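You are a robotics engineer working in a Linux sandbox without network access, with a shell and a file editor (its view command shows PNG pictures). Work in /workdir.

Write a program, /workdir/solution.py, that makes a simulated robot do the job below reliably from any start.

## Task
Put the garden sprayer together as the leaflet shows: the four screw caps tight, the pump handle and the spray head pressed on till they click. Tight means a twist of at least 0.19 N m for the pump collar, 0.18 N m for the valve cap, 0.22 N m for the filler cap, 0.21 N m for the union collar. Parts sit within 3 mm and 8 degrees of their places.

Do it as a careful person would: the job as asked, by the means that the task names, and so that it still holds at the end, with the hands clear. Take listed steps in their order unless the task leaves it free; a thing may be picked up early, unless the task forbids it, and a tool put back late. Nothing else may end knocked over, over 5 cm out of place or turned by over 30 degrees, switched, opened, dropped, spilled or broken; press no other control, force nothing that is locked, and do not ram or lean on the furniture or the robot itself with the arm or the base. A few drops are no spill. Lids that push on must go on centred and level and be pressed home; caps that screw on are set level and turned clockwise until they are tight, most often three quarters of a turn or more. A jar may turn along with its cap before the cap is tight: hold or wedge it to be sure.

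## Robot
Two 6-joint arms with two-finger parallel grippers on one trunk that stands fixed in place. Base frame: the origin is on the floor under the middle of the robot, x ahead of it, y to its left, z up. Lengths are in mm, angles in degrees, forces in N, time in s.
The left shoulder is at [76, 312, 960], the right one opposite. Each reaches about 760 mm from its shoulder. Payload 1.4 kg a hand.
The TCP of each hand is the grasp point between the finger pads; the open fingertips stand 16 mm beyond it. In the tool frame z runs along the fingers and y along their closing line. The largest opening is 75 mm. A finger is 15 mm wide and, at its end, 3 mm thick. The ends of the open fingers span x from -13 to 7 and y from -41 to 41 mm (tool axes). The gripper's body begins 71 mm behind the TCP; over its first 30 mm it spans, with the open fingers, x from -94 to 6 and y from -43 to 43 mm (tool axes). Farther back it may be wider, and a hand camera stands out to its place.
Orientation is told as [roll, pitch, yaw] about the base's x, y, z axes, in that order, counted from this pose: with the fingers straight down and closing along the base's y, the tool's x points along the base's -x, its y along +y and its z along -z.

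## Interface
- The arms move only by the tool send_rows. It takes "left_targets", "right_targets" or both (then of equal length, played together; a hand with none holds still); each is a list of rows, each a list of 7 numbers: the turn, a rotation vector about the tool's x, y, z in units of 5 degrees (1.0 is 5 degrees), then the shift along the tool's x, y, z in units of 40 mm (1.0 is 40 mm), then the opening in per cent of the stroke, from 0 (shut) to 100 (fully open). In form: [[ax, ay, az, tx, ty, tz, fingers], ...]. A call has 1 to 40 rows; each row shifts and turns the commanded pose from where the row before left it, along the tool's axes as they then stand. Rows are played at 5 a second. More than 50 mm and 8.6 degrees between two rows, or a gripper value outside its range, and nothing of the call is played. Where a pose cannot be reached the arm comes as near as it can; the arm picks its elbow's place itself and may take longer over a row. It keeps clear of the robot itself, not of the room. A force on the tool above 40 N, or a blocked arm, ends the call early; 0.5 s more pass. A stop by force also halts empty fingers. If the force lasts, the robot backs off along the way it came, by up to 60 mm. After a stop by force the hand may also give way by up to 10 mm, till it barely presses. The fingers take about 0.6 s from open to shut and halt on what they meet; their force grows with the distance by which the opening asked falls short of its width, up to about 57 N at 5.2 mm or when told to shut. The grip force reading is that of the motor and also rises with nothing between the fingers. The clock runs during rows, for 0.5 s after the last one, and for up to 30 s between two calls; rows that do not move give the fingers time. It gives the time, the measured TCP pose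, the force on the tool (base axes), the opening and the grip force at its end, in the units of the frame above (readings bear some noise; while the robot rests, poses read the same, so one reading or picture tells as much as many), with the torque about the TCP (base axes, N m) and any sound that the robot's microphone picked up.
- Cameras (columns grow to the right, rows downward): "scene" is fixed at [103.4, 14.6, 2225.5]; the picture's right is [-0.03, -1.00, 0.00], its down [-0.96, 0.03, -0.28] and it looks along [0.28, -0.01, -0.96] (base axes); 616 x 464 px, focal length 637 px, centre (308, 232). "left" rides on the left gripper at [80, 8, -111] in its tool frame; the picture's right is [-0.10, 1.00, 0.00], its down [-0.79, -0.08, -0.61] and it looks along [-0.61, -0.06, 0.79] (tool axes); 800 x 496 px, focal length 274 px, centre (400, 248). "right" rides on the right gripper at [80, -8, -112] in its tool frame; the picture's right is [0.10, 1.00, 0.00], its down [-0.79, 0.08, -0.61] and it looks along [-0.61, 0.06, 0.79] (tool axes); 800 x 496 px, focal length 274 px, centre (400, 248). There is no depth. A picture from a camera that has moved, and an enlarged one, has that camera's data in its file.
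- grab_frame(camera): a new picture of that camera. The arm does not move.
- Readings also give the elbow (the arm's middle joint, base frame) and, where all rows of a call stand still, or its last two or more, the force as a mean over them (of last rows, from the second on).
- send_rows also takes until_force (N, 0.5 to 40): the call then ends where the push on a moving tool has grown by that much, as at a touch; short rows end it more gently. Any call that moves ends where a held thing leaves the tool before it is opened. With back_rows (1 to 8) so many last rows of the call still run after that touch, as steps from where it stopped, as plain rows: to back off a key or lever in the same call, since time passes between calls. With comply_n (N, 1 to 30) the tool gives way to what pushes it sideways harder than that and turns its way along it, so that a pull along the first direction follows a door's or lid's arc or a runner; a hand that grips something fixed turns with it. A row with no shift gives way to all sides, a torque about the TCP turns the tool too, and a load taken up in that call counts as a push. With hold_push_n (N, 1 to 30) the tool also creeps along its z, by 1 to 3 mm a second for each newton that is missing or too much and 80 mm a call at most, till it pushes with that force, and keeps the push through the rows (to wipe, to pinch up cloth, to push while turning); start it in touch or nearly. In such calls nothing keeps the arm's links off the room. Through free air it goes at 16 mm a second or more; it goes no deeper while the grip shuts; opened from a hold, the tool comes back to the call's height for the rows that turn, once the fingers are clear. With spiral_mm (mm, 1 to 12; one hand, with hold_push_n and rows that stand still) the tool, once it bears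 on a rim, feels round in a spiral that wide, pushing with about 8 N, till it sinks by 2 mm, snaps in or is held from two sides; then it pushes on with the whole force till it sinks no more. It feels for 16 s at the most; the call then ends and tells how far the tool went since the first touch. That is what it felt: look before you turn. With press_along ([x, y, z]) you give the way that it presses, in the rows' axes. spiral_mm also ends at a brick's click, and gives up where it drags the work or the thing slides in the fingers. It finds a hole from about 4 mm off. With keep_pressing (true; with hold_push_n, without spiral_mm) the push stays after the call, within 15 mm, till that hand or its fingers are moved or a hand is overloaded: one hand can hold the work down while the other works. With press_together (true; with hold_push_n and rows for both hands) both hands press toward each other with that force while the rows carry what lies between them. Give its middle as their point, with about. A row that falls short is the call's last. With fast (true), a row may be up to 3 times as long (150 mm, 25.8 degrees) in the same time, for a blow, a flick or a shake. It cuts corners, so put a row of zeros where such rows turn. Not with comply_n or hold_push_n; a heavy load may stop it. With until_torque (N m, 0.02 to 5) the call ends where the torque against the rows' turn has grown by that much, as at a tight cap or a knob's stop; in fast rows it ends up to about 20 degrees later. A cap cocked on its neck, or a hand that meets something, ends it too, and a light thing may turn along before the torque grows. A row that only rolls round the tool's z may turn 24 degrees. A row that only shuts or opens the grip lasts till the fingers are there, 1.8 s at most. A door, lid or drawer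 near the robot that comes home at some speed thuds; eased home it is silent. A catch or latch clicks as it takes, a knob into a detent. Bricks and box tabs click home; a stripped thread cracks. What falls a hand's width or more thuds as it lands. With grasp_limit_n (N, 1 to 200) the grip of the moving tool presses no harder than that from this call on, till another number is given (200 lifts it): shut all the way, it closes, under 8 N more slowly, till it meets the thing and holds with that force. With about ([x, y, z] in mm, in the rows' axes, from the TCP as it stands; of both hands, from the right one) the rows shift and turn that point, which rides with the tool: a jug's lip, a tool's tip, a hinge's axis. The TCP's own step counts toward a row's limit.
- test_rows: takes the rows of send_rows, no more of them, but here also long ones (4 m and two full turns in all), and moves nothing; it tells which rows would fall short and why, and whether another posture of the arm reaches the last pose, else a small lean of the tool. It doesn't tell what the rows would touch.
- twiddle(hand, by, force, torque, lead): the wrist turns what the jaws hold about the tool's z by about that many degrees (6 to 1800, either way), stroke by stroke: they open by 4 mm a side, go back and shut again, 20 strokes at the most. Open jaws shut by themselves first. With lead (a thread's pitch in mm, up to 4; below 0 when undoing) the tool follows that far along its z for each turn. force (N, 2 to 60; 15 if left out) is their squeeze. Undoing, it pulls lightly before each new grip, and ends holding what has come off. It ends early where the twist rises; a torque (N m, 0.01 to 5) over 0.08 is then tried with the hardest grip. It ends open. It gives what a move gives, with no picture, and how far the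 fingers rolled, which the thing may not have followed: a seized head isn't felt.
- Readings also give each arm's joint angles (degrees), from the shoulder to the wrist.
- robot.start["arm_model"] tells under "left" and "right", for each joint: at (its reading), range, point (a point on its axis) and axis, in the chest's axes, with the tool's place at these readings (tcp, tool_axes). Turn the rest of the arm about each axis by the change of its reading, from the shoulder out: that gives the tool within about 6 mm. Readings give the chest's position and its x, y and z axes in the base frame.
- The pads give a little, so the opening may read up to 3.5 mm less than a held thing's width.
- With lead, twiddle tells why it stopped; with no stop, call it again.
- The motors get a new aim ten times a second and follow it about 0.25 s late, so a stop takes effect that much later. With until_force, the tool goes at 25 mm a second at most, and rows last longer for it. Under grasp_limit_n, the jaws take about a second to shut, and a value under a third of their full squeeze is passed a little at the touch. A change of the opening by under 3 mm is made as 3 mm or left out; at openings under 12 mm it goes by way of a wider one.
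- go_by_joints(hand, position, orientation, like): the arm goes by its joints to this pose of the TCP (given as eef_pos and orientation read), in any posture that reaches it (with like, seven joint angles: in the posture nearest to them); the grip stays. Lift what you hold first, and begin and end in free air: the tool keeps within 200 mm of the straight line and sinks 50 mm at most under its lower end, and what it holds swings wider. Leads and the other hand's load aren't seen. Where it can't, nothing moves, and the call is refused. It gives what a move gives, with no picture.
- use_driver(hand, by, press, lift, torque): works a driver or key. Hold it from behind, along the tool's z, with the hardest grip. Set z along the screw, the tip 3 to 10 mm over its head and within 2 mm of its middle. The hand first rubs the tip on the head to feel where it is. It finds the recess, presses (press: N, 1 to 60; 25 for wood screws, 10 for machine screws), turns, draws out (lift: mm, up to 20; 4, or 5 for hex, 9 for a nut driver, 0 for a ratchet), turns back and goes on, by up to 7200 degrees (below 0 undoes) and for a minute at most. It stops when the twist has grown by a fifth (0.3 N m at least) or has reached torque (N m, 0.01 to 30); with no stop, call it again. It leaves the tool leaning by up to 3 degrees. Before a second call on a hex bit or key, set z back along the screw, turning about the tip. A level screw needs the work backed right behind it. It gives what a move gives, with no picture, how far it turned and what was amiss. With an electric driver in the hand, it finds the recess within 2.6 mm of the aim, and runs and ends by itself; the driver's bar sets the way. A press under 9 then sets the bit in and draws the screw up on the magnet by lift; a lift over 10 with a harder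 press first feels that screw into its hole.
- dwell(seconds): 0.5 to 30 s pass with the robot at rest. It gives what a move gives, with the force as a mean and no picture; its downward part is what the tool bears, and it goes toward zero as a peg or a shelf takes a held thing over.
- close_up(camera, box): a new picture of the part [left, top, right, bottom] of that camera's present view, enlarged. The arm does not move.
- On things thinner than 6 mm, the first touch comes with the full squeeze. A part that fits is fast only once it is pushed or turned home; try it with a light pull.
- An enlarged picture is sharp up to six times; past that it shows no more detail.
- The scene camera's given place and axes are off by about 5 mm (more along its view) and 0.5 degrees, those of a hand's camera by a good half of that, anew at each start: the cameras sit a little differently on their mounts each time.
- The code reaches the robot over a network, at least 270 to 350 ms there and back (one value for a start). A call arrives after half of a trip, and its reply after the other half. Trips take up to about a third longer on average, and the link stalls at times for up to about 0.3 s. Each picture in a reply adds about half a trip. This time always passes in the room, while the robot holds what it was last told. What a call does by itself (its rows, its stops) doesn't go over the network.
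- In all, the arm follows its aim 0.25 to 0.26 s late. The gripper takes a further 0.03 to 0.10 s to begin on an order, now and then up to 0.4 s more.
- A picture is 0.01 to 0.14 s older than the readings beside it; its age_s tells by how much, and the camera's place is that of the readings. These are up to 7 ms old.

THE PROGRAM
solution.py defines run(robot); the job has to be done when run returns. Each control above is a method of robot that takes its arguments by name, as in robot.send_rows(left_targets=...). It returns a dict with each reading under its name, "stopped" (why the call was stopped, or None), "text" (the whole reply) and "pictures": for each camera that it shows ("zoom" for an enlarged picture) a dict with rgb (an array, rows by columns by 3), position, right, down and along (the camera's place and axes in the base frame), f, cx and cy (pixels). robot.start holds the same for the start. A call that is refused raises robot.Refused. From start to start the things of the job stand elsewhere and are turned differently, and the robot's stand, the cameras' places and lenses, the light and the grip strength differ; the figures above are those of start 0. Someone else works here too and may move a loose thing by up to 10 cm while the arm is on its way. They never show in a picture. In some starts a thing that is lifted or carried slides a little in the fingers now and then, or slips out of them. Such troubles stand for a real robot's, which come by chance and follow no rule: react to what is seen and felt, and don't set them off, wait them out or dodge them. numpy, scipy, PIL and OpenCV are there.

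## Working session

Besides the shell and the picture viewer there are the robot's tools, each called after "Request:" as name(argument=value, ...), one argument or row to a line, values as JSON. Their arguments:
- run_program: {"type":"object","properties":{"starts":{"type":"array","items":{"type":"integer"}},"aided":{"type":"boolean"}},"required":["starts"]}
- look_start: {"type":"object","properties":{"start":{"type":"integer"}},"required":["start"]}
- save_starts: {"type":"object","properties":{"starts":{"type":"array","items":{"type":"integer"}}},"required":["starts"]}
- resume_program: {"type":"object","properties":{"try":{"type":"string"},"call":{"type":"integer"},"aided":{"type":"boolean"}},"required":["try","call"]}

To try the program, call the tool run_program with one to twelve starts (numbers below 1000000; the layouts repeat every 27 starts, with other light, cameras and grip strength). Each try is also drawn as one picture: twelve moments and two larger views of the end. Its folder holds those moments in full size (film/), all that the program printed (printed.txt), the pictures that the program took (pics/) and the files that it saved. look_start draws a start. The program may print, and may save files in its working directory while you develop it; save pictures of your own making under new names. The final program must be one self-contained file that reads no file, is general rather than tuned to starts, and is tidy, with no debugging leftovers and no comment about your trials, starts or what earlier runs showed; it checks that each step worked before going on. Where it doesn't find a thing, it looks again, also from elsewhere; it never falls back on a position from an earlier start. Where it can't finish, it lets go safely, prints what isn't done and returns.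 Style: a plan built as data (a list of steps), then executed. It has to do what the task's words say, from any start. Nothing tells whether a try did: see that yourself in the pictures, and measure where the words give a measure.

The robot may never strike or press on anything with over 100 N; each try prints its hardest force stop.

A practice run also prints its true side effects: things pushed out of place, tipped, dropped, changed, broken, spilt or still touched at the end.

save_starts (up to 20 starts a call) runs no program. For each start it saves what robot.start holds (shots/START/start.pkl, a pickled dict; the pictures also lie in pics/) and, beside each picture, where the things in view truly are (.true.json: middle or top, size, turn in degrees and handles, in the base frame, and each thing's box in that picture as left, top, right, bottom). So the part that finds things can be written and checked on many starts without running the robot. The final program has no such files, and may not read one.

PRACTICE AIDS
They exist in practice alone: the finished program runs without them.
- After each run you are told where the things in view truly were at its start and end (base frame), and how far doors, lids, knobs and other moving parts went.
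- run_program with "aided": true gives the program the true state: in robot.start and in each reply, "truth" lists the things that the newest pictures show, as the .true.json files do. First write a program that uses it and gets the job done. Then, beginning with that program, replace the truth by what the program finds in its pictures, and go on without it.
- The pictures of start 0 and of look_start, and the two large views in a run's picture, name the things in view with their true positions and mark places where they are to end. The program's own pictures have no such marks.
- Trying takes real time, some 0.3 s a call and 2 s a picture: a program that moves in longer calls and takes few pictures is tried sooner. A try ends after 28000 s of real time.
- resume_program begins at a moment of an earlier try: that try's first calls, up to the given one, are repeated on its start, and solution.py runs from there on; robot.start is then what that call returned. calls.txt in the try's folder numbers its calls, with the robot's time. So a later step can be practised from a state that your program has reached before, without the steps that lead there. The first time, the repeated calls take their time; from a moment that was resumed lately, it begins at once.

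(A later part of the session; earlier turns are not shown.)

```bash
cd /workdir; cat src/a_geom.py src/d_fit.py
```

```text
from collections import namedtuple

import numpy as np
from scipy.spatial.transform import Rotation

# --------------------------------------------------------------------------------------
# Geometry helpers. A pose is a 4 x 4 matrix; lengths are in mm.
# --------------------------------------------------------------------------------------

UP = np.array([0.0, 0.0, 1.0])
TOOL_DOWN = np.diag([-1.0, 1.0, -1.0])


def unit(v):
    v = np.asarray(v, float)
    return v / np.maximum(np.linalg.norm(v, axis=-1, keepdims=True), 1e-12)


def rot(vector):
    return Rotation.from_rotvec(np.asarray(vector, float)).as_matrix()


def rotvec(matrix):
    return Rotation.from_matrix(matrix).as_rotvec()


def pose(position=(0, 0, 0), rotation=None):
    T = np.eye(4)
    T[:3, 3] = position
    if rotation is not None:
        T[:3, :3] = rotation
    return T


def inv(T):
    return pose(-T[:3, :3].T @ T[:3, 3], T[:3, :3].T)


def apply(T, points):
    return np.asarray(points, float) @ T[:3, :3].T + T[:3, 3]


def shifted(T, by):
    return pose(by) @ T


def turned(T, vector, about):
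    R = rot(vector)
    return pose(about - R @ about, R) @ T


def angle_between(a, b):
    return float(np.degrees(np.arctan2(np.linalg.norm(np.cross(a, b)), np.dot(a, b))))


def swing(a, b):
    """The shortest turn, as a rotation vector, that takes direction a to b."""
    return unit(np.cross(a, b)) * np.radians(angle_between(a, b))


def wrap(degrees):
    return (degrees + 180.0) % 360.0 - 180.0


def axis_pose(origin, axis, side=None):
    """A pose whose z is the axis and whose x points toward side."""
    z = unit(axis)
    if side is None:
        side = np.array([1.0, 0, 0]) if abs(z[0]) < 0.9 else np.array([0, 1.0, 0])
    y = unit(np.cross(z, side))
    return pose(origin, np.column_stack([np.cross(y, z), y, z]))


def tool_axes(yaw, tilt):
    """Tool axes with a level closing line; the fingers lean by tilt toward the heading yaw."""
    yaw, tilt = np.broadcast_arrays(np.radians(yaw), np.radians(tilt))
    cy, sy, ct, st = np.cos(yaw), np.sin(yaw), np.cos(tilt), np.sin(tilt)
    x = np.stack([-ct * cy, -ct * sy, -st], -1)
    y = np.stack([-sy, cy, 0 * cy], -1)
    z = np.stack([st * cy, st * sy, -ct], -1)
    return np.stack([x, y, z], -1)


def blend(A, B, share):
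    turn = rotvec(B[:3, :3] @ A[:3, :3].T)
    return pose(A[:3, 3] + share * (B[:3, 3] - A[:3, 3]), rot(share * turn) @ A[:3, :3])


def gap(A, B):
    """Distance in mm and angle in degrees between two poses."""
    return (float(np.linalg.norm(A[:3, 3] - B[:3, 3])),
            float(np.degrees(np.linalg.norm(rotvec(A[:3, :3].T @ B[:3, :3])))))
from c_solids import *
import cv2

# --------------------------------------------------------------------------------------
# Fitting things and cameras to the edges in pictures
# --------------------------------------------------------------------------------------


class View:
    """A picture and the best known pose of its camera. Its blinds hide things in it alone."""

    def __init__(self, picture, place, blinds=()):
        self.rgb, self.f = picture["rgb"], picture["f"]
        self.middle = np.array([picture["cx"], picture["cy"]])
        self.size = np.array(self.rgb.shape[1::-1])
        self.pose, self.blinds, self.heed = place, list(blinds), 1.0
        self.forget()

    @property
    def eye(self):
        return self.pose[:3, 3]

    def project(self, points):
        p = apply(inv(self.pose), points)
        return self.middle + self.f * p[..., :2] / np.maximum(p[..., 2:], 1e-3), p[..., 2]

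    def rays(self, pixels):
        flat = (np.asarray(pixels, float) - self.middle) / self.f
        return np.concatenate([flat, np.ones(flat.shape[:-1] + (1,))], -1) @ self.pose[:3, :3].T

    def shows(self, pixels, border=3):
        return np.all((pixels > border) & (pixels < self.size - border), axis=-1)

    def smooth(self, sigma):
        sigma = float(0.8 * 1.5 ** np.round(np.log(max(sigma, 0.8) / 0.8) / np.log(1.5)))
        if sigma not in self.blurred:
            self.blurred = {sigma: cv2.GaussianBlur(self.rgb.astype(np.float32), (0, 0), sigma)}
        return self.blurred[sigma]

    def grain(self, blur):
        """The strength of the edges at each pixel, as a vector at twice their normal's angle."""
        if blur not in self.grains:
            image = self.smooth(blur)
            scale = 2.5 * blur / (image.mean(2) + 25)
            dx, dy = (cv2.Sobel(image, -1, *order, ksize=1) / 2 for order in ((1, 0), (0, 1)))
            xx, yy, xy = (dx * dx).sum(2), (dy * dy).sum(2), (dx * dy).sum(2)
            size = np.sqrt(xx + yy) + 1e-6
            strength = self.heed * size * scale / (size * scale + 0.15)
            self.grains = {blur: np.dstack([xx - yy, 2 * xy]) * (strength / size ** 2)[..., None]}
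        return self.grains[blur].astype(np.float32, copy=False)

    def forget(self):
        self.blurred, self.grains = {}, {}

    def cut(self, point, radius):
        """The piece of this view round a point, with two pixels a mm at the most."""
        middle, depth = self.project(point)
        low = np.clip(middle - radius * self.f / depth, 0, self.size - 8).astype(int)
        high = np.clip(middle + radius * self.f / depth, low + 8, self.size).astype(int)
        scale = min(1.0, 2 * depth / self.f)
        rgb = cv2.resize(self.rgb[low[1]:high[1], low[0]:high[0]], None, fx=scale, fy=scale,
                         interpolation=cv2.INTER_AREA)
        cx, cy = (self.middle - low) * scale
        return View(dict(rgb=rgb, f=self.f * scale, cx=cx, cy=cy), self.pose, self.blinds)

    def sees(self, points, things):
        """Which of the points are in the picture and not hidden."""
        pixels, depth = self.project(points)
        seen = self.shows(pixels) & (depth > 30)
        for thing in self.blinds + list(things):
            seen[seen] = ~thing.hides(self.eye, points[seen])
        return seen


def sample(image, pixels):
    """Image values at an array of pixel positions."""
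    flat = pixels.reshape(-1, 2).astype(np.float32) - 0.5
    padded = np.pad(flat, ((0, -len(flat) % 512 or 512), (0, 0))).reshape(-1, 512, 2)
    values = cv2.remap(image, padded, None, cv2.INTER_LINEAR, borderMode=cv2.BORDER_REPLICATE)
    return values.reshape(-1, *image.shape[2:])[:len(flat)].reshape(pixels.shape[:-1] + image.shape[2:])


class Edges:
    """The edge samples of a thing that a view shows."""

    def __init__(self, view, thing, others, step=7.0, most=500):
        centre = apply(thing.pose, np.mean([s.centre for s in thing.solids], axis=0))
        spacing = step * max(np.linalg.norm(centre - view.eye), 80.0) / view.f
        points, along, normals, kinds = thing.edges(view.eye, max(spacing, 0.8))
        pixels, depth = view.project(points)
        keep = np.nonzero(view.shows(pixels) & (depth > 30))[0]
        keep = keep[::1 + len(keep) // (2 * most)]
        for other in [thing] + [t for t in list(others) + view.blinds if t is not thing]:
            lift = 0.08 if other is thing else 0.3
            keep = keep[~other.hides(view.eye, points[keep] + lift * normals[keep])]
        self.view, self.thing = view, thing
        self.points, self.kinds = points[keep], kinds[keep]
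        self.pixels, self.depth = pixels[keep], depth[keep]
        self.along = unit(view.project(self.points + 0.1 * along[keep])[0] - self.pixels)
        across = self.along[:, ::-1] * [1, -1]
        outward = view.project(self.points + 0.1 * normals[keep])[0] - self.pixels
        self.across = across * np.where(np.sum(across * outward, 1) < 0, -1, 1)[:, None]

    def __len__(self):
        return len(self.points)

    def slopes(self):
        """Pixels that each sample moves across its edge per unit of a twist (shift, turn)."""
        flat = (self.pixels - self.view.middle) / self.view.f
        local = np.column_stack([self.across, -np.sum(self.across * flat, 1)])
        pull = (local * (self.view.f / self.depth)[:, None]) @ self.view.pose[:3, :3].T
        return np.hstack([pull, np.cross(self.points, pull)])

    def peaks(self, reach, count=5):
        """Offsets in pixels and strengths (0 to 1) of the picture's edges across each sample."""
        step = max(1.0, reach / 30)
        offsets = np.arange(-np.ceil(reach / step) - 5, np.ceil(reach / step) + 6) * step
        image = self.view.smooth(0.7 * step)
        line = self.pixels[:, None] + offsets[:, None] * self.across[:, None]
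        ahead, behind = (sample(image, line + side * 2 * step * self.along[:, None]) for side in (1, -1))
        colours = (ahead + behind + sample(image, line)) / 3
        change = np.linalg.norm(colours[:, 4:-2] - colours[:, 2:-4], axis=2)
        aslant = np.linalg.norm(ahead - behind, axis=2)[:, 3:-3]
        grey = colours.mean(2)
        dip = np.minimum(grey[:, 6:], grey[:, :-6]) - grey[:, 3:-3]
        valley = (grey[:, 6:] + grey[:, :-6]) / 2 - grey[:, 3:-3]
        printed = (self.kinds == PRINTED)[:, None]
        response = np.where(printed, valley, change)
        contrast = np.where(printed, 2 * dip, change - 0.6 * aslant) / (grey[:, 3:-3] + 25)
        left, mid, right = response[:, :-2], response[:, 1:-1], response[:, 2:]
        strength = np.maximum(contrast[:, 1:-1] - 0.02, 0)
        strength = strength / (strength + 0.15) * ((mid >= left) & (mid > right))
        strength = strength * self.view.shows(line[:, 4:-4], 2)
        where = offsets[4:-4] + step * 0.5 * (left - right) / np.minimum(left - 2 * mid + right, -1e-6)
        best = np.argsort(-strength, axis=1)[:, :count]
        return np.take_along_axis(where, best, 1), np.take_along_axis(strength, best, 1), step


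def twists(centre, shift, turn, axes=None):
    """The ways a body may be off, one standard deviation each: mm along and degrees about axes."""
    axes = np.eye(3) if axes is None else axes[:3, :3]
    shifts = (axes * shift).T
    turns = (axes * np.radians(turn)).T
    ways = np.vstack([np.hstack([shifts, 0 * shifts]), np.hstack([np.cross(centre, turns), turns])])
    return ways[np.abs(ways).sum(1) > 0].T


def twisted(T, twist):
    """A pose moved by a twist, which is small where the pose stands."""
    shift = twist[:3] + np.cross(twist[3:], T[:3, 3])
    return pose(T[:3, 3] + shift, rot(twist[3:]) @ T[:3, :3])


class Fit:
    """Moves views and things till the things' edges lie on those in the pictures.

    Each freedom is a list of views and things that move together, and their twists. The fit
    looks for edges within each of the reaches (mm) in turn.
    """

    def __init__(self, views, things, freedoms, reaches=(3.0, 1.2), others=(), step=7.0):
        self.views, self.things, self.step = views, things, step
        self.hiding = list(things) + list(others)
        self.ways, start = {}, 0
        count = sum(ways.shape[1] for _, ways in freedoms)
        for members, ways in freedoms:
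            for member in members:
                self.ways.setdefault(member, np.zeros((6, count)))[:, start:start + ways.shape[1]] = ways
            start += ways.shape[1]
        self.moved, self.spread = np.zeros(count), np.eye(count)
        self.groups, self.hits = [], []
        for turn, reach in enumerate(reaches):
            self.settle(reach, search=turn == 0)

    def settle(self, reach, search):
        still = np.zeros((6, len(self.moved)))
        groups = [Edges(v, t, self.hiding, self.step) for v in self.views for t in self.things if t.crisp]
        self.groups = [g for g in groups if len(g)]
        if not self.groups:
            return
        columns = []
        for g in self.groups:
            scale = g.view.f / g.depth
            span = max(reach * np.median(scale), 3.0)
            where, strength, step = g.peaks(span)
            slopes = g.slopes() @ (self.ways.get(g.thing, still) - self.ways.get(g.view, still))
            trust = np.where(g.kinds == CREASE, 0.5, 1.0) / np.sqrt(1 + len(g) / 40)
            columns.append((where, strength, slopes, np.full(len(g), span),
                            np.hypot(0.6 * step, 0.15 * scale), trust))
        where, strength, slopes, span, noise, trust = (np.concatenate(c) for c in zip(*columns))

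        def merit(moves, width):
            miss = (where[None] - (moves @ slopes.T)[..., None]) / width[:, None]
            found = (strength * np.exp(-0.5 * miss ** 2)).max(2)
            return found @ trust - 0.15 * np.sum((moves + self.moved) ** 2, 1)

        def climb(move, widths):
            for width in widths:
                miss = where - (slopes @ move)[:, None]
                pull = strength ** 2 * np.exp(-0.5 * (miss / width[:, None]) ** 2)
                total = pull.sum(1)
                weight = trust * total / (total + 0.04) / width ** 2
                normal = (slopes.T * weight) @ slopes + np.eye(len(move))
                offset = (pull * miss).sum(1) / (total + 1e-12)
                move = move + np.linalg.solve(normal, slopes.T @ (weight * offset) - move - self.moved)
            return move, normal

        starts = np.zeros((1, len(self.moved)))
        if search:
            guesses = np.random.default_rng(0).normal(size=(240, len(self.moved))) * 1.2
            scores = np.concatenate([merit(g, np.maximum(span / 5, noise)) for g in np.split(guesses, 8)])
            starts = np.vstack([starts, guesses[np.argsort(-scores)[:5]]])
        widths = [np.maximum(span * share, noise) for share in (.35, .3, .25, .2, .15, .1, .07, .05, 0, 0)]
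        climbs = [climb(start, widths) for start in starts]
        move, normal = climbs[int(np.argmax(merit(np.array([c[0] for c in climbs]), 1.5 * noise)))]
        self.moved += move
        self.spread = np.linalg.inv(normal)
        for member, ways in self.ways.items():
            member.pose = twisted(member.pose, ways @ move)
        miss = (where - (slopes @ move)[:, None]) / noise[:, None]
        hits = ((strength > 0.2) & (np.abs(miss) < 2.2)).any(1)
        self.hits = np.split(hits, np.cumsum([len(g) for g in self.groups])[:-1])

    def support(self, thing=None, view=None):
        """The share of outline samples that met an edge, and how many were in view."""
        hits = [h[g.kinds != CREASE] for g, h in zip(self.groups, self.hits)
                if thing in (None, g.thing) and view in (None, g.view)]
        hits = np.concatenate(hits) if hits else np.zeros(0)
        return (float(hits.mean()) if len(hits) else 0.0), len(hits)

    def shows(self, part):
        """Whether each view that should show a fair piece of a part bears it out."""
        shares = [self.support(part, view) for view in self.views]
        return self.support(part)[1] >= 20 and all(share >= part.crispness or count < 25 for share, count in shares)

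    def doubt(self, member, centre):
        """Covariance of the shift of a point of a member, and of its turn."""
        ways = self.ways[member]
        ways = np.vstack([ways[:3] + np.cross(ways[3:].T, centre).T, ways[3:]])
        return ways @ self.spread @ ways.T

    def knowledge(self, member):
        """The inverse covariance, from the pictures alone, of a member that is free in all ways."""
        ways = self.ways[member]
        used = np.abs(ways).sum(0) > 0
        ways = np.vstack([ways[:3] + np.cross(ways[3:].T, member.pose[:3, 3]).T, ways[3:]])[:, used]
        back = np.linalg.inv(ways)
        return back.T @ (np.linalg.inv(self.spread[np.ix_(used, used)]) - np.eye(6)) @ back


def likeness(view, edges, moves, blur):
    """How well the edges lie on the picture's after each of an array of rigid moves."""
    points, across = (np.concatenate([getattr(e, name) for e in edges]) for name in ("points", "across"))
    doubled = np.column_stack([across[:, 0] ** 2 - across[:, 1] ** 2, 2 * across[:, 0] * across[:, 1]])
    scores = []
    for batch in np.array_split(moves, 1 + len(moves) * len(points) // 200000):
        pixels = view.project(points @ np.swapaxes(batch[:, :3, :3], 1, 2) + batch[:, None, :3, 3])[0]
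        found = np.sum(sample(view.grain(blur), pixels) * doubled, 2)
        scores.append(np.mean(found * view.shows(pixels), 1))
    return np.concatenate(scores)


def moves_of(twists_, centre):
    """Rigid moves for an array of twists that are small at the centre."""
    moves = np.tile(np.eye(4), (len(twists_), 1, 1))
    moves[:, :3, :3] = rot(twists_[:, 3:])
    moves[:, :3, 3] = centre + twists_[:, :3] + np.cross(twists_[:, 3:], centre) - moves[:, :3, :3] @ centre
    return moves
```

Request:
run_program(
  starts=[109,111,114,115,116,117,119,120],
)

```text
start 109: the program ran to its end; ended at 2788 s after 1134 calls; force stops 0; side effects: none; picture: runs/031_start109/film.png
truly, at the start (base frame, mm): neck seal middle [385.0, 146.0, 768.0], turned -55.0 degrees; pump barrel middle [391.0, 236.0, 808.0], turned -132.0 degrees; piston rod middle [560.0, 112.0, 832.0], turned -90.0 degrees; guide bush middle [302.0, 177.0, 770.0], turned -165.0 degrees; valve pin middle [396.0, 27.0, 786.0], turned 38.0 degrees; valve spring middle [505.0, 235.0, 772.0], turned 137.0 degrees; filler sieve middle [505.0, -301.0, 783.0], turned -11.0 degrees; dip tube middle [560.0, -273.0, 811.0], turned -90.0 degrees; brass riser middle [642.0, -378.0, 793.0], turned -169.0 degrees; pump collar middle [475.0, 182.0, 783.0], turned -90.0 degrees; pump handle middle [628.0, 178.0, 777.0], turned -149.0 degrees; valve cap middle [301.0, 27.0, 775.0], turned -166.0 degrees; filler cap middle [291.0, -227.0, 774.0], turned 26.0 degrees; union collar middle [287.0, -156.0, 778.0], turned -159.0 degrees; spray head middle [404.0, -268.0, 773.0], turned 92.0 degrees; sprayer tank middle [500.0, -83.0, 809.0], turned -90.0 degrees
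truly, at the end (base frame, mm): piston rod middle [500.0, -82.0, 854.0], turned -110.0 degrees; guide bush middle [500.0, -82.0, 873.0], turned 161.0 degrees; valve pin middle [542.0, -6.0, 864.0], turned 51.0 degrees; brass riser middle [501.0, -159.0, 889.0], turned -152.0 degrees; pump collar middle [500.0, -83.0, 865.0], turned -113.0 degrees; pump handle middle [500.0, -82.0, 923.0], turned -171.0 degrees; valve cap middle [542.0, -7.0, 857.0], turned 148.0 degrees; filler cap middle [470.0, -7.0, 854.0], turned 38.0 degrees; union collar middle [501.0, -159.0, 860.0], turned 152.0 degrees; spray head middle [501.0, -184.0, 923.0], turned -90.0 degrees; red tea towel middle [621.0, 524.0, 782.0], its own corners [[574.0, 654.0, 751.0], [604.0, 495.0, 751.0], [669.0, 471.0, 757.0], [638.0, 590.0, 815.0]], 14% lying open; green plug middle [487.0, -654.0, 756.0], turned -90.0 degrees; sprayer tank middle [500.0, -83.0, 809.0], turned -90.0 degrees; green tube middle [381.0, -684.0, 754.0]; garden sprayer board middle [545.0, -83.0, 773.0], turned -90.0 degrees; green plug middle [487.0, -714.0, 756.0], turned -90.0 degrees
screw the valve cap tight: the fingers don't hold the valve cap
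screw the valve cap tight: the fingers don't hold the valve cap
screw the valve cap tight: the fingers don't hold the valve cap
screw the valve cap tight: the fingers don't hold the valve cap
screw the valve cap tight: the fingers don't hold the valve cap
screw the valve cap tight: the fingers don't hold the valve cap
screw the valve cap tight: the fingers don't hold the valve cap
screw the valve cap tight: the fingers don't hold the valve cap
The sprayer is put together.

start 111: the program ran to its end; ended at 2341 s after 959 calls; force stops 0; side effects: none; picture: runs/031_start111/film.png
truly, at the start (base frame, mm): neck seal middle [365.0, 197.0, 768.0], turned -90.0 degrees; pump barrel middle [300.0, 188.0, 808.0], turned 47.0 degrees; piston rod middle [510.0, 212.0, 832.0], turned -90.0 degrees; guide bush middle [450.0, 161.0, 770.0], turned -146.0 degrees; valve pin middle [362.0, 300.0, 786.0], turned -44.0 degrees; valve spring middle [281.0, 285.0, 772.0], turned 100.0 degrees; filler sieve middle [259.0, -26.0, 783.0], turned -127.0 degrees; dip tube middle [510.0, -173.0, 811.0], turned -90.0 degrees; brass riser middle [392.0, -125.0, 793.0], turned 52.0 degrees; pump collar middle [440.0, 314.0, 783.0], turned -94.0 degrees; pump handle middle [334.0, 70.0, 777.0], turned 38.0 degrees; valve cap middle [247.0, 62.0, 775.0], turned -150.0 degrees; filler cap middle [266.0, -234.0, 774.0], turned -43.0 degrees; union collar middle [502.0, -285.0, 778.0], turned 83.0 degrees; spray head middle [372.0, -279.0, 773.0], turned 106.0 degrees; sprayer tank middle [450.0, 17.0, 809.0], turned -90.0 degrees
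truly, at the end (base frame, mm): piston rod middle [450.0, 17.0, 854.0], turned -118.0 degrees; guide bush middle [449.0, 17.0, 873.0], turned -119.0 degrees; valve pin middle [492.0, 93.0, 864.0], turned -57.0 degrees; brass riser middle [451.0, -59.0, 889.0], turned 61.0 degrees; pump collar middle [450.0, 16.0, 865.0], turned -131.0 degrees; pump handle middle [450.0, 17.0, 923.0], turned 36.0 degrees; valve cap middle [492.0, 92.0, 857.0], turned -112.0 degrees; filler cap middle [420.0, 92.0, 854.0], turned -11.0 degrees; union collar middle [450.0, -60.0, 860.0], turned 98.0 degrees; spray head middle [450.0, -85.0, 923.0], turned -90.0 degrees; green plug middle [437.0, -554.0, 756.0], turned -90.0 degrees; green tube middle [331.0, -584.0, 754.0]; green plug middle [437.0, -614.0, 756.0], turned -90.0 degrees; red tea towel middle [571.0, 624.0, 782.0], its own corners [[524.0, 754.0, 751.0], [554.0, 595.0, 751.0], [619.0, 571.0, 757.0], [588.0, 690.0, 815.0]], 14% lying open; red plug middle [437.0, -680.0, 756.0], turned -90.0 degrees; red tube middle [331.0, -710.0, 754.0]
fit the pump collar: the pump collar isn't seen in the hand
The sprayer is put together.

start 114: the program ran to its end; ended at 2372 s after 995 calls; force stops 0; side effects: none; picture: runs/031_start114/film.png
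truly, at the start (base frame, mm): neck seal middle [374.0, 269.0, 768.0], turned -154.0 degrees; pump barrel middle [384.0, 197.0, 808.0], turned -100.0 degrees; piston rod middle [560.0, 212.0, 832.0], turned -90.0 degrees; guide bush middle [485.0, 197.0, 770.0], turned -90.0 degrees; valve pin middle [308.0, 272.0, 786.0], turned -36.0 degrees; valve spring middle [298.0, 181.0, 772.0], turned -73.0 degrees; filler sieve middle [377.0, -180.0, 783.0], turned -167.0 degrees; dip tube middle [560.0, -173.0, 811.0], turned -90.0 degrees; brass riser middle [586.0, -264.0, 793.0], turned 104.0 degrees; pump collar middle [478.0, 318.0, 783.0], turned 167.0 degrees; pump handle middle [654.0, 303.0, 777.0], turned -175.0 degrees; valve cap middle [295.0, 92.0, 775.0], turned 23.0 degrees; filler cap middle [295.0, -1.0, 774.0], turned -78.0 degrees; union collar middle [345.0, -242.0, 778.0], turned 170.0 degrees; spray head middle [466.0, -287.0, 773.0], turned 14.0 degrees; sprayer tank middle [500.0, 17.0, 809.0], turned -90.0 degrees
truly, at the end (base frame, mm): piston rod middle [501.0, 16.0, 854.0], turned -111.0 degrees; guide bush middle [502.0, 16.0, 873.0], turned -111.0 degrees; valve pin middle [543.0, 93.0, 864.0], turned -105.0 degrees; brass riser middle [501.0, -59.0, 889.0], turned 138.0 degrees; pump collar middle [501.0, 16.0, 865.0], turned 135.0 degrees; pump handle middle [501.0, 16.0, 923.0], turned 153.0 degrees; valve cap middle [543.0, 92.0, 857.0], turned 51.0 degrees; filler cap middle [471.0, 92.0, 854.0], turned -51.0 degrees; union collar middle [501.0, -60.0, 860.0], turned 174.0 degrees; spray head middle [500.0, -85.0, 923.0], turned -91.0 degrees; green tube middle [381.0, -584.0, 754.0]; green plug middle [487.0, -554.0, 756.0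], turned -90.0 degrees; green plug middle [487.0, -614.0, 756.0], turned -90.0 degrees; red plug middle [487.0, -680.0, 756.0], turned -90.0 degrees; red tube middle [381.0, -710.0, 754.0]; red tea towel middle [621.0, 624.0, 782.0], its own corners [[574.0, 754.0, 751.0], [604.0, 595.0, 751.0], [669.0, 571.0, 757.0], [638.0, 690.0, 815.0]], 14% lying open
screw the valve cap tight: the fingers don't hold the valve cap
screw the union collar tight: the fingers don't hold the union collar
screw the union collar tight: the fingers don't hold the union collar
The sprayer is put together.

start 115: the program ran to its end; ended at 1776 s after 755 calls; force stops 3, the hardest at 53 N; side effects: gs head on the floor; gs bonnet is still touched; gs rod does not stay where it was left; gs barrel does not stay where it was left; gs dip does not stay where it was left; gs tank does not stay where it was left; picture: runs/031_start115/film.png
truly, at the start (base frame, mm): neck seal middle [581.0, 122.0, 768.0], turned -79.0 degrees; pump barrel middle [612.0, 243.0, 808.0], turned 66.0 degrees; piston rod middle [660.0, 162.0, 832.0], turned -90.0 degrees; guide bush middle [420.0, 249.0, 770.0], turned -126.0 degrees; valve pin middle [568.0, 181.0, 786.0], turned 0.0 degrees; valve spring middle [404.0, 198.0, 772.0], turned -51.0 degrees; filler sieve middle [398.0, -256.0, 783.0], turned 109.0 degrees; dip tube middle [660.0, -223.0, 811.0], turned -90.0 degrees; brass riser middle [474.0, -301.0, 793.0], turned -3.0 degrees; pump collar middle [438.0, 12.0, 783.0], turned -132.0 degrees; pump handle middle [519.0, 245.0, 777.0], turned -157.0 degrees; valve cap middle [395.0, 92.0, 775.0], turned 168.0 degrees; filler cap middle [536.0, -294.0, 774.0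], turned 23.0 degrees; union collar middle [609.0, -177.0, 778.0], turned 135.0 degrees; spray head middle [392.0, -176.0, 770.0], turned 1.0 degrees; green tube middle [481.0, -634.0, 754.0]
truly, at the end (base frame, mm): neck seal middle [388.0, 304.0, 937.0], turned -30.0 degrees; pump barrel middle [389.0, 305.0, 905.0], turned 102.0 degrees; piston rod middle [388.0, 303.0, 933.0], turned -57.0 degrees; guide bush middle [387.0, 302.0, 952.0], turned -47.0 degrees; valve pin middle [347.0, 380.0, 946.0], turned 36.0 degrees; dip tube middle [454.0, 267.0, 898.0], turned -22.0 degrees; brass riser middle [442.0, 250.0, 968.0], turned 79.0 degrees; pump collar middle [390.0, -4.0, 783.0], turned -159.0 degrees; valve cap middle [347.0, 381.0, 939.0], turned -153.0 degrees; filler cap middle [308.0, 321.0, 931.0], turned 103.0 degrees; union collar middle [586.0, -187.0, 778.0], turned 140.0 degrees; spray head middle [346.0, 61.0, 11.0], turned 71.0 degrees; sprayer tank middle [390.0, 307.0, 888.0], turned -33.0 degrees; green tube middle [481.0, -634.0, 754.0]; green plug middle [588.0, -604.0, 756.0], turned -90.0 degrees; green plug middle [588.0, -664.0, 756.0], turned -90.0 degrees
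fit the bush: the bush isn't seen in the hand
screw the valve cap tight: the fingers don't hold the valve cap
screw the valve cap tight: the fingers don't hold the valve cap
screw the valve cap tight: the valve cap isn't seen on its neck
fit the valve cap: the valve cap isn't where it was
fit the valve cap: the left arm doesn't get where it should
the left arm doesn't get where it should
the left arm doesn't get where it should
the left arm doesn't get where it should
Not done: fit the valve cap; screw the valve cap tight; fit the union collar; screw the union collar tight; fit the pump collar; screw the pump collar tight; fit the head; press the head on; fit the handle; press the handle on

start 116: the program ran to its end; ended at 2650 s after 1081 calls; force stops 0; side effects: none; picture: runs/031_start116/film.png
truly, at the start (base frame, mm): neck seal middle [392.0, 89.0, 768.0], turned -82.0 degrees; pump barrel middle [592.0, 181.0, 808.0], turned -158.0 degrees; piston rod middle [560.0, 62.0, 832.0], turned -90.0 degrees; guide bush middle [498.0, 13.0, 770.0], turned 127.0 degrees; valve pin middle [459.0, 72.0, 786.0], turned -175.0 degrees; valve spring middle [315.0, -43.0, 772.0], turned -70.0 degrees; filler sieve middle [307.0, -120.0, 783.0], turned -27.0 degrees; dip tube middle [560.0, -323.0, 811.0], turned -90.0 degrees; brass riser middle [592.0, -409.0, 793.0], turned 171.0 degrees; pump collar middle [473.0, 166.0, 783.0], turned 157.0 degrees; pump handle middle [326.0, 154.0, 777.0], turned 92.0 degrees; valve cap middle [299.0, 83.0, 775.0], turned 100.0 degrees; filler cap middle [504.0, -388.0, 774.0], turned 90.0 degrees; union collar middle [458.0, -286.0, 778.0], turned -93.0 degrees; spray head middle [373.0, -377.0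, 773.0], turned -142.0 degrees; green tube middle [381.0, -734.0, 754.0]
truly, at the end (base frame, mm): piston rod middle [500.0, -134.0, 854.0], turned -111.0 degrees; guide bush middle [500.0, -133.0, 873.0], turned 146.0 degrees; valve pin middle [542.0, -58.0, 864.0], turned 168.0 degrees; brass riser middle [500.0, -209.0, 889.0], turned -167.0 degrees; pump collar middle [501.0, -133.0, 865.0], turned 125.0 degrees; pump handle middle [500.0, -134.0, 923.0], turned 54.0 degrees; valve cap middle [543.0, -57.0, 857.0], turned 50.0 degrees; filler cap middle [471.0, -57.0, 854.0], turned 120.0 degrees; union collar middle [501.0, -209.0, 860.0], turned -102.0 degrees; spray head middle [500.0, -235.0, 923.0], turned -91.0 degrees; sprayer tank middle [501.0, -133.0, 809.0], turned -90.0 degrees; red tea towel middle [621.0, 474.0, 782.0], its own corners [[574.0, 604.0, 751.0], [604.0, 445.0, 751.0], [669.0, 421.0, 757.0], [638.0, 540.0, 815.0]], 14% lying open; garden sprayer board middle [545.0, -133.0, 773.0], turned -90.0 degrees; green plug middle [487.0, -704.0, 756.0], turned -90.0 degrees; green tube middle [381.0, -734.0, 754.0]; leaflet middle [702.0, -133.0, 895.0], turned -90.0 degrees
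fit the bush: the left arm can't reach that far
the bush has slipped out of the fingers
screw the filler cap tight: the fingers don't hold the filler cap
screw the valve cap tight: the fingers don't hold the valve cap
screw the valve cap tight: the fingers don't hold the valve cap
The sprayer is put together.

start 117: the program ran to its end; ended at 2358 s after 952 calls; force stops 0; side effects: none; picture: runs/031_start117/film.png
truly, at the start (base frame, mm): neck seal middle [627.0, 180.0, 768.0], turned 177.0 degrees; pump barrel middle [313.0, 177.0, 808.0], turned -165.0 degrees; piston rod middle [560.0, 62.0, 832.0], turned -90.0 degrees; guide bush middle [450.0, 13.0, 770.0], turned -34.0 degrees; valve pin middle [321.0, -72.0, 786.0], turned -87.0 degrees; valve spring middle [496.0, 11.0, 772.0], turned -16.0 degrees; filler sieve middle [350.0, -169.0, 783.0], turned -22.0 degrees; dip tube middle [560.0, -323.0, 811.0], turned -90.0 degrees; brass riser middle [493.0, -416.0, 793.0], turned 1.0 degrees; pump collar middle [475.0, 132.0, 783.0], turned -90.0 degrees; pump handle middle [390.0, 132.0, 777.0], turned -90.0 degrees; valve cap middle [384.0, 21.0, 775.0], turned 105.0 degrees; filler cap middle [483.0, -283.0, 774.0], turned 23.0 degrees; union collar middle [346.0, -284.0, 778.0], turned 39.0 degrees; spray head middle [335.0, -391.0, 773.0], turned -39.0 degrees; sprayer tank middle [500.0, -133.0, 809.0], turned -90.0 degrees
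truly, at the end (base frame, mm): piston rod middle [500.0, -134.0, 854.0], turned -110.0 degrees; guide bush middle [499.0, -134.0, 873.0], turned -3.0 degrees; valve pin middle [543.0, -57.0, 864.0], turned -96.0 degrees; brass riser middle [501.0, -209.0, 889.0], turned 20.0 degrees; pump collar middle [500.0, -133.0, 865.0], turned -113.0 degrees; pump handle middle [500.0, -134.0, 923.0], turned -124.0 degrees; valve cap middle [543.0, -57.0, 857.0], turned 75.0 degrees; filler cap middle [471.0, -57.0, 854.0], turned -26.0 degrees; union collar middle [500.0, -209.0, 860.0], turned 30.0 degrees; spray head middle [500.0, -235.0, 923.0], turned -91.0 degrees; sprayer tank middle [500.0, -133.0, 809.0], turned -90.0 degrees; red tea towel middle [621.0, 474.0, 782.0], its own corners [[574.0, 604.0, 751.0], [603.0, 445.0, 751.0], [669.0, 421.0, 757.0], [638.0, 540.0, 815.0]], 14% lying open; garden sprayer board middle [545.0, -133.0, 773.0], turned -90.0 degrees; green plug middle [488.0, -704.0, 756.0], turned -90.0 degrees; green tube middle [382.0, -734.0, 754.0]; leaflet middle [702.0, -133.0, 895.0], turned -90.0 degrees
The sprayer is put together.

start 119: the program ran to its end; ended at 2426 s after 953 calls; force stops 0; side effects: none; picture: runs/031_start119/film.png
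truly, at the start (base frame, mm): neck seal middle [443.0, -27.0, 768.0], turned -94.0 degrees; pump barrel middle [543.0, 223.0, 808.0], turned 67.0 degrees; piston rod middle [610.0, 112.0, 832.0], turned -90.0 degrees; guide bush middle [457.0, 160.0, 770.0], turned -106.0 degrees; valve pin middle [483.0, 70.0, 786.0], turned -115.0 degrees; valve spring middle [451.0, 15.0, 772.0], turned -4.0 degrees; filler sieve middle [347.0, -290.0, 783.0], turned 155.0 degrees; dip tube middle [610.0, -273.0, 811.0], turned -90.0 degrees; brass riser middle [674.0, -384.0, 793.0], turned 67.0 degrees; pump collar middle [376.0, 182.0, 783.0], turned -92.0 degrees; pump handle middle [337.0, 86.0, 777.0], turned -156.0 degrees; valve cap middle [347.0, 2.0, 775.0], turned -178.0 degrees; filler cap middle [439.0, -123.0, 774.0], turned 158.0 degrees; union collar middle [342.0, -139.0, 778.0], turned 72.0 degrees; spray head middle [525.0, -379.0, 773.0], turned 47.0 degrees; sprayer tank middle [550.0, -83.0, 809.0], turned -90.0 degrees
truly, at the end (base frame, mm): piston rod middle [552.0, -82.0, 854.0], turned -111.0 degrees; guide bush middle [552.0, -82.0, 873.0], turned -122.0 degrees; valve pin middle [592.0, -6.0, 864.0], turned -126.0 degrees; brass riser middle [552.0, -158.0, 889.0], turned 99.0 degrees; pump collar middle [551.0, -82.0, 865.0], turned -120.0 degrees; pump handle middle [552.0, -82.0, 923.0], turned 174.0 degrees; valve cap middle [593.0, -6.0, 857.0], turned 178.0 degrees; filler cap middle [521.0, -6.0, 854.0], turned 151.0 degrees; union collar middle [551.0, -158.0, 860.0], turned 48.0 degrees; spray head middle [552.0, -184.0, 923.0], turned -90.0 degrees; green tube middle [432.0, -684.0, 754.0]; green plug middle [538.0, -654.0, 756.0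], turned -90.0 degrees; red tea towel middle [671.0, 524.0, 782.0], its own corners [[624.0, 654.0, 751.0], [653.0, 495.0, 751.0], [719.0, 471.0, 757.0], [688.0, 590.0, 815.0]], 14% lying open; sprayer tank middle [551.0, -82.0, 809.0], turned -90.0 degrees; green plug middle [538.0, -714.0, 756.0], turned -90.0 degrees; garden sprayer board middle [595.0, -83.0, 773.0], turned -90.0 degrees
screw the pump collar tight: the fingers don't hold the pump collar
The sprayer is put together.

start 120: the program ran to its end; ended at 1683 s after 729 calls; force stops 0; side effects: none; picture: runs/031_start120/film.png
truly, at the start (base frame, mm): neck seal middle [351.0, 75.0, 768.0], turned 114.0 degrees; pump barrel middle [671.0, 69.0, 808.0], turned 91.0 degrees; piston rod middle [610.0, 12.0, 832.0], turned -90.0 degrees; guide bush middle [487.0, -32.0, 770.0], turned -43.0 degrees; valve pin middle [340.0, -105.0, 786.0], turned -40.0 degrees; valve spring middle [408.0, 36.0, 772.0], turned 33.0 degrees; filler sieve middle [340.0, -214.0, 783.0], turned 64.0 degrees; dip tube middle [610.0, -373.0, 811.0], turned -90.0 degrees; brass riser middle [540.0, -484.0, 793.0], turned -117.0 degrees; pump collar middle [525.0, 133.0, 783.0], turned -1.0 degrees; pump handle middle [520.0, 58.0, 777.0], turned -134.0 degrees; valve cap middle [560.0, -46.0, 775.0], turned 4.0 degrees; filler cap middle [536.0, -422.0, 774.0], turned -147.0 degrees; union collar middle [665.0, -439.0, 778.0], turned -136.0 degrees; spray head middle [351.0, -428.0, 773.0], turned -99.0 degrees; sprayer tank middle [550.0, -183.0, 809.0], turned -90.0 degrees
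truly, at the end (base frame, mm): neck seal middle [551.0, -182.0, 858.0], turned 71.0 degrees; pump barrel middle [671.0, 69.0, 808.0], turned 91.0 degrees; piston rod middle [610.0, 12.0, 832.0], turned -90.0 degrees; guide bush middle [487.0, -32.0, 770.0], turned -43.0 degrees; valve pin middle [593.0, -107.0, 864.0], turned -54.0 degrees; valve spring middle [408.0, 36.0, 772.0], turned 33.0 degrees; filler sieve middle [521.0, -107.0, 840.0], turned 67.0 degrees; dip tube middle [551.0, -259.0, 818.0], turned -75.0 degrees; brass riser middle [540.0, -484.0, 793.0], turned -117.0 degrees; pump collar middle [525.0, 133.0, 783.0], turned -1.0 degrees; pump handle middle [520.0, 58.0, 777.0], turned -134.0 degrees; valve cap middle [560.0, -46.0, 775.0], turned 4.0 degrees; filler cap middle [536.0, -422.0, 774.0], turned -147.0 degrees; union collar middle [665.0, -439.0, 778.0], turned -136.0 degrees; spray head middle [351.0, -428.0, 773.0], turned -99.0 degrees; sprayer tank middle [551.0, -183.0, 809.0], turned -90.0 degrees
fit the dip tube: the dip tube isn't seen in the hand
fit the dip tube: the dip tube isn't seen in the hand
fit the dip tube: the dip tube isn't seen in the hand
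fit the dip tube: the dip tube isn't seen on its neck
fit the dip tube: the dip tube can't be grasped
fit the dip tube: the dip tube can't be grasped
fit the dip tube: the dip tube can't be grasped
fit the dip tube: the dip tube can't be grasped
fit the dip tube: the dip tube can't be grasped
Not done: fit the dip tube; fit the spring; fit the barrel; fit the riser; fit the rod; fit the bush; fit the filler cap; screw the filler cap tight; fit the valve cap; screw the valve cap tight; fit the union collar; screw the union collar tight; fit the pump collar; screw the pump collar tight; fit the head; press the head on; fit the handle; press the handle on
```

```bash
cd /workdir; tail -60 /tmp/mon.txt | awk 'NR%6==0'; for r in runs/031*; do echo $r $(tail -1 $r/log.txt); done; grep -h -B3 "TROUBLE screw.*fingers" runs/031_start109/log.txt | cut -c1-200 | head -40
```

```text
runs/031_start109 [2700 469 c1134] END
runs/031_start111 [2574 496 c959] END
runs/031_start114 [2608 435 c995] END
runs/031_start115 [1956 277 c755] END
runs/031_start116 [2585 431 c1081] END
runs/031_start117 [2501 385 c952] END
runs/031_start119 [2575 382 c953] END
runs/031_start120 [1461 363 c729] END
[1205 212 c507] AIM LOST [-0.03  0.49 -0.05  6.31 -1.78  0.84]
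[1205 212 c507]  stroke 88.83 True 0.09 [-5.2  2.3 -1. ]
[1210 212 c509]   gripped 0.0 of 31.8
[1210 212 c509] TROUBLE screw the valve cap tight : the fingers don't hold the valve cap
--
[1278 227 c547] AIM LOST [ 0.01  0.81 -0.92  6.77 -1.82  0.75]
[1278 227 c547]  stroke 78.23 True 0.14 [-3.5  1.7  0. ]
[1283 227 c549]   gripped 0.0 of 31.8
[1283 227 c549] TROUBLE screw the valve cap tight : the fingers don't hold the valve cap
--
[1336 238 c575]   pic 170 
[1336 238 c575]   cap (0.9694656488549618, 131) [  0.11  -0.24 850.83] 0.16
[1338 238 c576]   gripped 0.0 of 31.8
[1338 238 c576] TROUBLE screw the valve cap tight : the fingers don't hold the valve cap
--
[1402 249 c602] AIM LOST [ 0.03  1.09 -1.44  7.15 -2.14  0.54]
[1402 249 c602]  stroke 78.58 True 0.1 [-3.8  1.6 -0.5]
[1409 249 c604]   gripped 0.0 of 31.8
[1409 249 c604] TROUBLE screw the valve cap tight : the fingers don't hold the valve cap
--
[1462 260 c630]   pic 184 
[1462 260 c630]   cap (0.9826086956521739, 115) [  0.31  -0.15 849.2 ] 0.45
[1463 260 c631]   gripped 0.0 of 31.8
[1463 260 c631] TROUBLE screw the valve cap tight : the fingers don't hold the valve cap
--
[1518 271 c658] AIM LOST [ 0.01  0.52 -0.18  6.25 -1.24  0.2 ]
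[1518 271 c658]  stroke 78.95 True 0.08 [-3.6  2.   0.1]
[1524 271 c660]   gripped 0.0 of 31.8
[1524 271 c660] TROUBLE screw the valve cap tight : the fingers don't hold the valve cap
--
[1586 282 c687] AIM LOST [-0.1   0.84 -0.75  6.7  -1.83  1.11]
[1586 282 c687]  stroke 78.79 True 0.1 [-5.8  2.4  0.2]
[1593 282 c689]   gripped 0.0 of 31.8
[1593 282 c689] TROUBLE screw the valve cap tight : the fingers don't hold the valve cap
--
[1662 294 c719] AIM LOST [ 0.06  0.53 -0.04  6.63 -1.74  1.31]
[1662 294 c719]  stroke 78.7 True 0.07 [-5.7  2.9 -0.2]
[1671 294 c721]   gripped 0.0 of 31.8
[1671 294 c721] TROUBLE screw the valve cap tight : the fingers don't hold the valve captail: cannot open '/tmp/mon.txt' for reading: No such file or directory
```

```bash
cd /workdir; for r in 109 114 116 119; do echo == $r; grep -h "gripped" runs/031_start$r/log.txt | awk '{k=$NF; a[k]=a[k]" "$(NF-2)} END{for(k in a) print k":"a[k]}' | sort -n | cut -c1-300; done
```

```text
== 109
6: 4.9
9.8: 8.9
11.0: 10.0
12.4: 11.3
22: 21.1
26: 24.6 24.6 24.6
31.8: 30.5 31.1 31.3 31.1 0.0 31.3 30.5 0.0 30.8 0.0 30.8 30.8 0.0 31.1 0.0 30.8 31.1 0.0 31.1 31.3 0.0 30.8 31.6 30.8 0.0 30.8 31.3 31.1
32.9: 32.1 31.9 32.1 31.6 32.1 32.1 31.6 31.6 32.1 31.9 31.6 32.1 32.1
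34.2: 32.4
37.8: 36.5
40.6: 20.0
43.9: 42.9 43.2 43.2 43.2 43.2 43.2 43.5 43.2 43.2 43.2 43.2 43.2 43.2 42.9 42.7 42.4
45.8: 45.1
57.7: 56.7 57.5 57.5 57.5 57.5 57.8 57.5 57.5 57.5 57.5 57.5 57.5 57.5 57.2
== 114
6: 5.1
9.8: 9.0
11.0: 9.8
12.4: 11.7
22: 20.7
26: 25.0 25.0
31.8: 31.2 30.4 30.4 30.4 30.4 30.4 30.4 30.4 30.4 30.4 30.4 30.4 30.4 0.0 30.8
32.9: 32.0 31.6 32.0 32.4 31.6 31.6 32.4 32.0 28.1 31.6 0.0 32.4 32.0 32.0 32.0
34.2: 33.1
37.8: 36.7
40.6: 20.3
43.9: 42.9 42.9 43.3 42.9 43.3 42.9 42.5 43.3 43.3 42.9 43.3 42.9 42.5 42.5
45.8: 44.5
57.7: 56.9 57.3 56.9 56.9 57.3 56.6 57.3 56.9 57.3 57.3 56.9 56.9 57.3 56.9 57.3
== 116
6: 4.8
9.8: 8.9
11.0: 9.8
12.1: 11.0
12.4: 11.3 11.5
22: 21.1
26: 25.0
31.8: 31.0 30.7 31.0 31.2 31.0 30.7 31.2 31.2 30.5 31.2 31.2 30.7 31.2 31.2 0.0 31.2 31.2 0.0 31.2 30.7
32.9: 32.2 31.9 32.2 32.2 32.2 32.2 32.2 32.2 32.2 32.2 32.2 31.4
34.2: 33.4
37.8: 36.5 36.7
40.6: 20.6
43.9: 42.7 43.0 26.6 43.0 43.2 43.2 43.2 43.2 43.2 43.2 43.2 43.2 42.0 42.0
45.8: 44.6
57.7: 56.6 57.1 57.1 57.1 57.4 57.1 56.6 57.6 57.1 57.1 57.4 57.1
== 119
6: 4.9
9.8: 8.9 8.9
11.0: 10.0
12.4: 11.6
22: 20.8
26: 24.6 24.6
31.8: 30.8 31.3 30.8 30.8 31.3 31.3 30.5 30.8 31.3 31.1 30.5 31.3 31.3 30.5 30.8 31.3 31.3 30.5
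32.9: 31.6 32.1 32.1 32.1 32.1 32.1 31.9 31.9 31.9 31.6 31.6 31.6 31.6 31.6
34.2: 33.2
37.8: 37.0
40.6: 20.2
43.9: 42.7 43.2 43.2 43.2 43.2 43.2 43.2 43.2 42.9 42.9 42.9 42.7 42.9 42.9 42.4 42.4
45.8: 43.5
57.7: 57.0 56.7 57.5 57.5 57.0 56.7 57.2 0.0 57.0 56.7 57.2 57.8 57.5 57.0 56.7 56.7 56.7
```

```bash
cd /workdir; for r in runs/031*; do echo == $r; grep -h "AIM LOST\|TROUBLE\|blocked\|STEP 1[89]\|STEP 20" $r/log.txt | grep -v "fingers don't hold" | cut -c1-120 | awk '!/AIM LOST/{print;n=0} /AIM LOST/{if(n++<2)print}'; done; pgrep -f mon.sh; cat dev/mon.sh
```

```text
== runs/031_start109
[1205 212 c507] AIM LOST [-0.03  0.49 -0.05  6.31 -1.78  0.84]
[1278 227 c547] AIM LOST [ 0.01  0.81 -0.92  6.77 -1.82  0.75]
[2411 399 c1001] STEP 18 press the head on
[2487 439 c1018] STEP 18 press the head on
[2579 452 c1059] STEP 19 fit the handle
[2626 463 c1092] STEP 20 press the handle on
== runs/031_start111
[1704 266 c693] TROUBLE fit the pump collar : the pump collar isn't seen in the hand
[2146 347 c837] STEP 18 press the head on
[2349 463 c856] STEP 18 press the head on
[2453 481 c894] STEP 19 fit the handle
[2503 490 c921] STEP 20 press the handle on
== runs/031_start114
[ 719 149 c296]  blocked at 868.4
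[1425 230 c535] AIM LOST [ 0.14  0.65 -0.62  6.16 -1.91  1.55]
[1705 273 c652] AIM LOST [ 0.05  0.34 -0.34  6.52 -0.9   0.44]
[2371 392 c880] STEP 18 press the head on
[2482 419 c922] STEP 19 fit the handle
[2532 429 c955] STEP 20 press the handle on
== runs/031_start115
[ 453  88 c174]  blocked at 855.0
[ 465  88 c177]  blocked at 855.0
[ 478  89 c180]  blocked at 855.0
[ 842 153 c360] AIM LOST [-0.07 -0.64  0.39 -6.49  0.23  0.03]
[ 865 154 c367] AIM LOST [-0.02  0.38 -0.77 -6.32 -0.7  -0.18]
[ 885 158 c373] TROUBLE fit the bush : the bush isn't seen in the hand
[1004 177 c429]  blocked at 873.0
[1496 226 c605] AIM LOST [ 0.11  1.06 -1.59  6.09 -3.81  1.14]
[1638 235 c650] AIM LOST [ 0.1   1.11 -1.84  6.65 -2.82  0.88]
[1728 247 c689] TROUBLE screw the valve cap tight : the valve cap isn't seen on its neck
[1793 266 c720] TROUBLE fit the valve cap : the valve cap isn't where it was
[1865 276 c740] TROUBLE fit the valve cap : the left arm doesn't get where it should
[1884 276 c743]   TEXT stopped in row 26 (left hand): the arm was blocked (hand on something outside); the commanded pos
[1888 276 c744] travel left 2 27 [177.29  59.03] stopped in row 26 (left hand): the arm was blocked (hand on something o
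== runs/031_start116
[ 819 155 c375] AIM LOST [-0.17 -0.18 -0.36 -6.69  0.17  0.19]
[ 853 159 c386]  blocked at 873.0
[ 869 160 c389]  blocked at 873.0
[ 894 161 c396] TROUBLE fit the bush : the left arm can't reach that far
[1099 205 c512] AIM LOST [ 0.06  0.54 -0.43  6.06 -0.61  1.  ]
[1537 251 c670] AIM LOST [ 0.01  0.53 -0.22  6.02 -1.84  0.56]
[2359 383 c977] STEP 18 press the head on
[2470 416 c1015] STEP 19 fit the handle
[2516 426 c1042] STEP 20 press the handle on
== runs/031_start117
[2208 337 c837] STEP 18 press the head on
[2364 369 c880] STEP 19 fit the handle
[2429 380 c915] STEP 20 press the handle on
== runs/031_start119
[1947 277 c738] AIM LOST [-0.09  0.96 -0.79  7.08 -1.75  0.42]
[2282 339 c826]  blocked at 920.7
[2336 343 c847] STEP 18 press the head on
[2443 365 c884] STEP 19 fit the handle
[2497 376 c913] STEP 20 press the handle on
== runs/031_start120
[ 680 163 c290] TROUBLE fit the dip tube : the dip tube isn't seen in the hand
[ 751 176 c325] TROUBLE fit the dip tube : the dip tube isn't seen in the hand
[ 826 188 c361] TROUBLE fit the dip tube : the dip tube isn't seen in the hand
[ 924 204 c406] TROUBLE fit the dip tube : the dip tube isn't seen on its neck
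[1129 267 c532] TROUBLE fit the dip tube : the dip tube can't be grasped
[1256 306 c607] TROUBLE fit the dip tube : the dip tube can't be grasped
[1268 308 c615] TROUBLE fit the dip tube : the dip tube can't be grasped
[1319 324 c646] TROUBLE fit the dip tube : the dip tube can't be grasped
[1457 363 c727] TROUBLE fit the dip tube : the dip tube can't be grasped
#!/bin/bash
```

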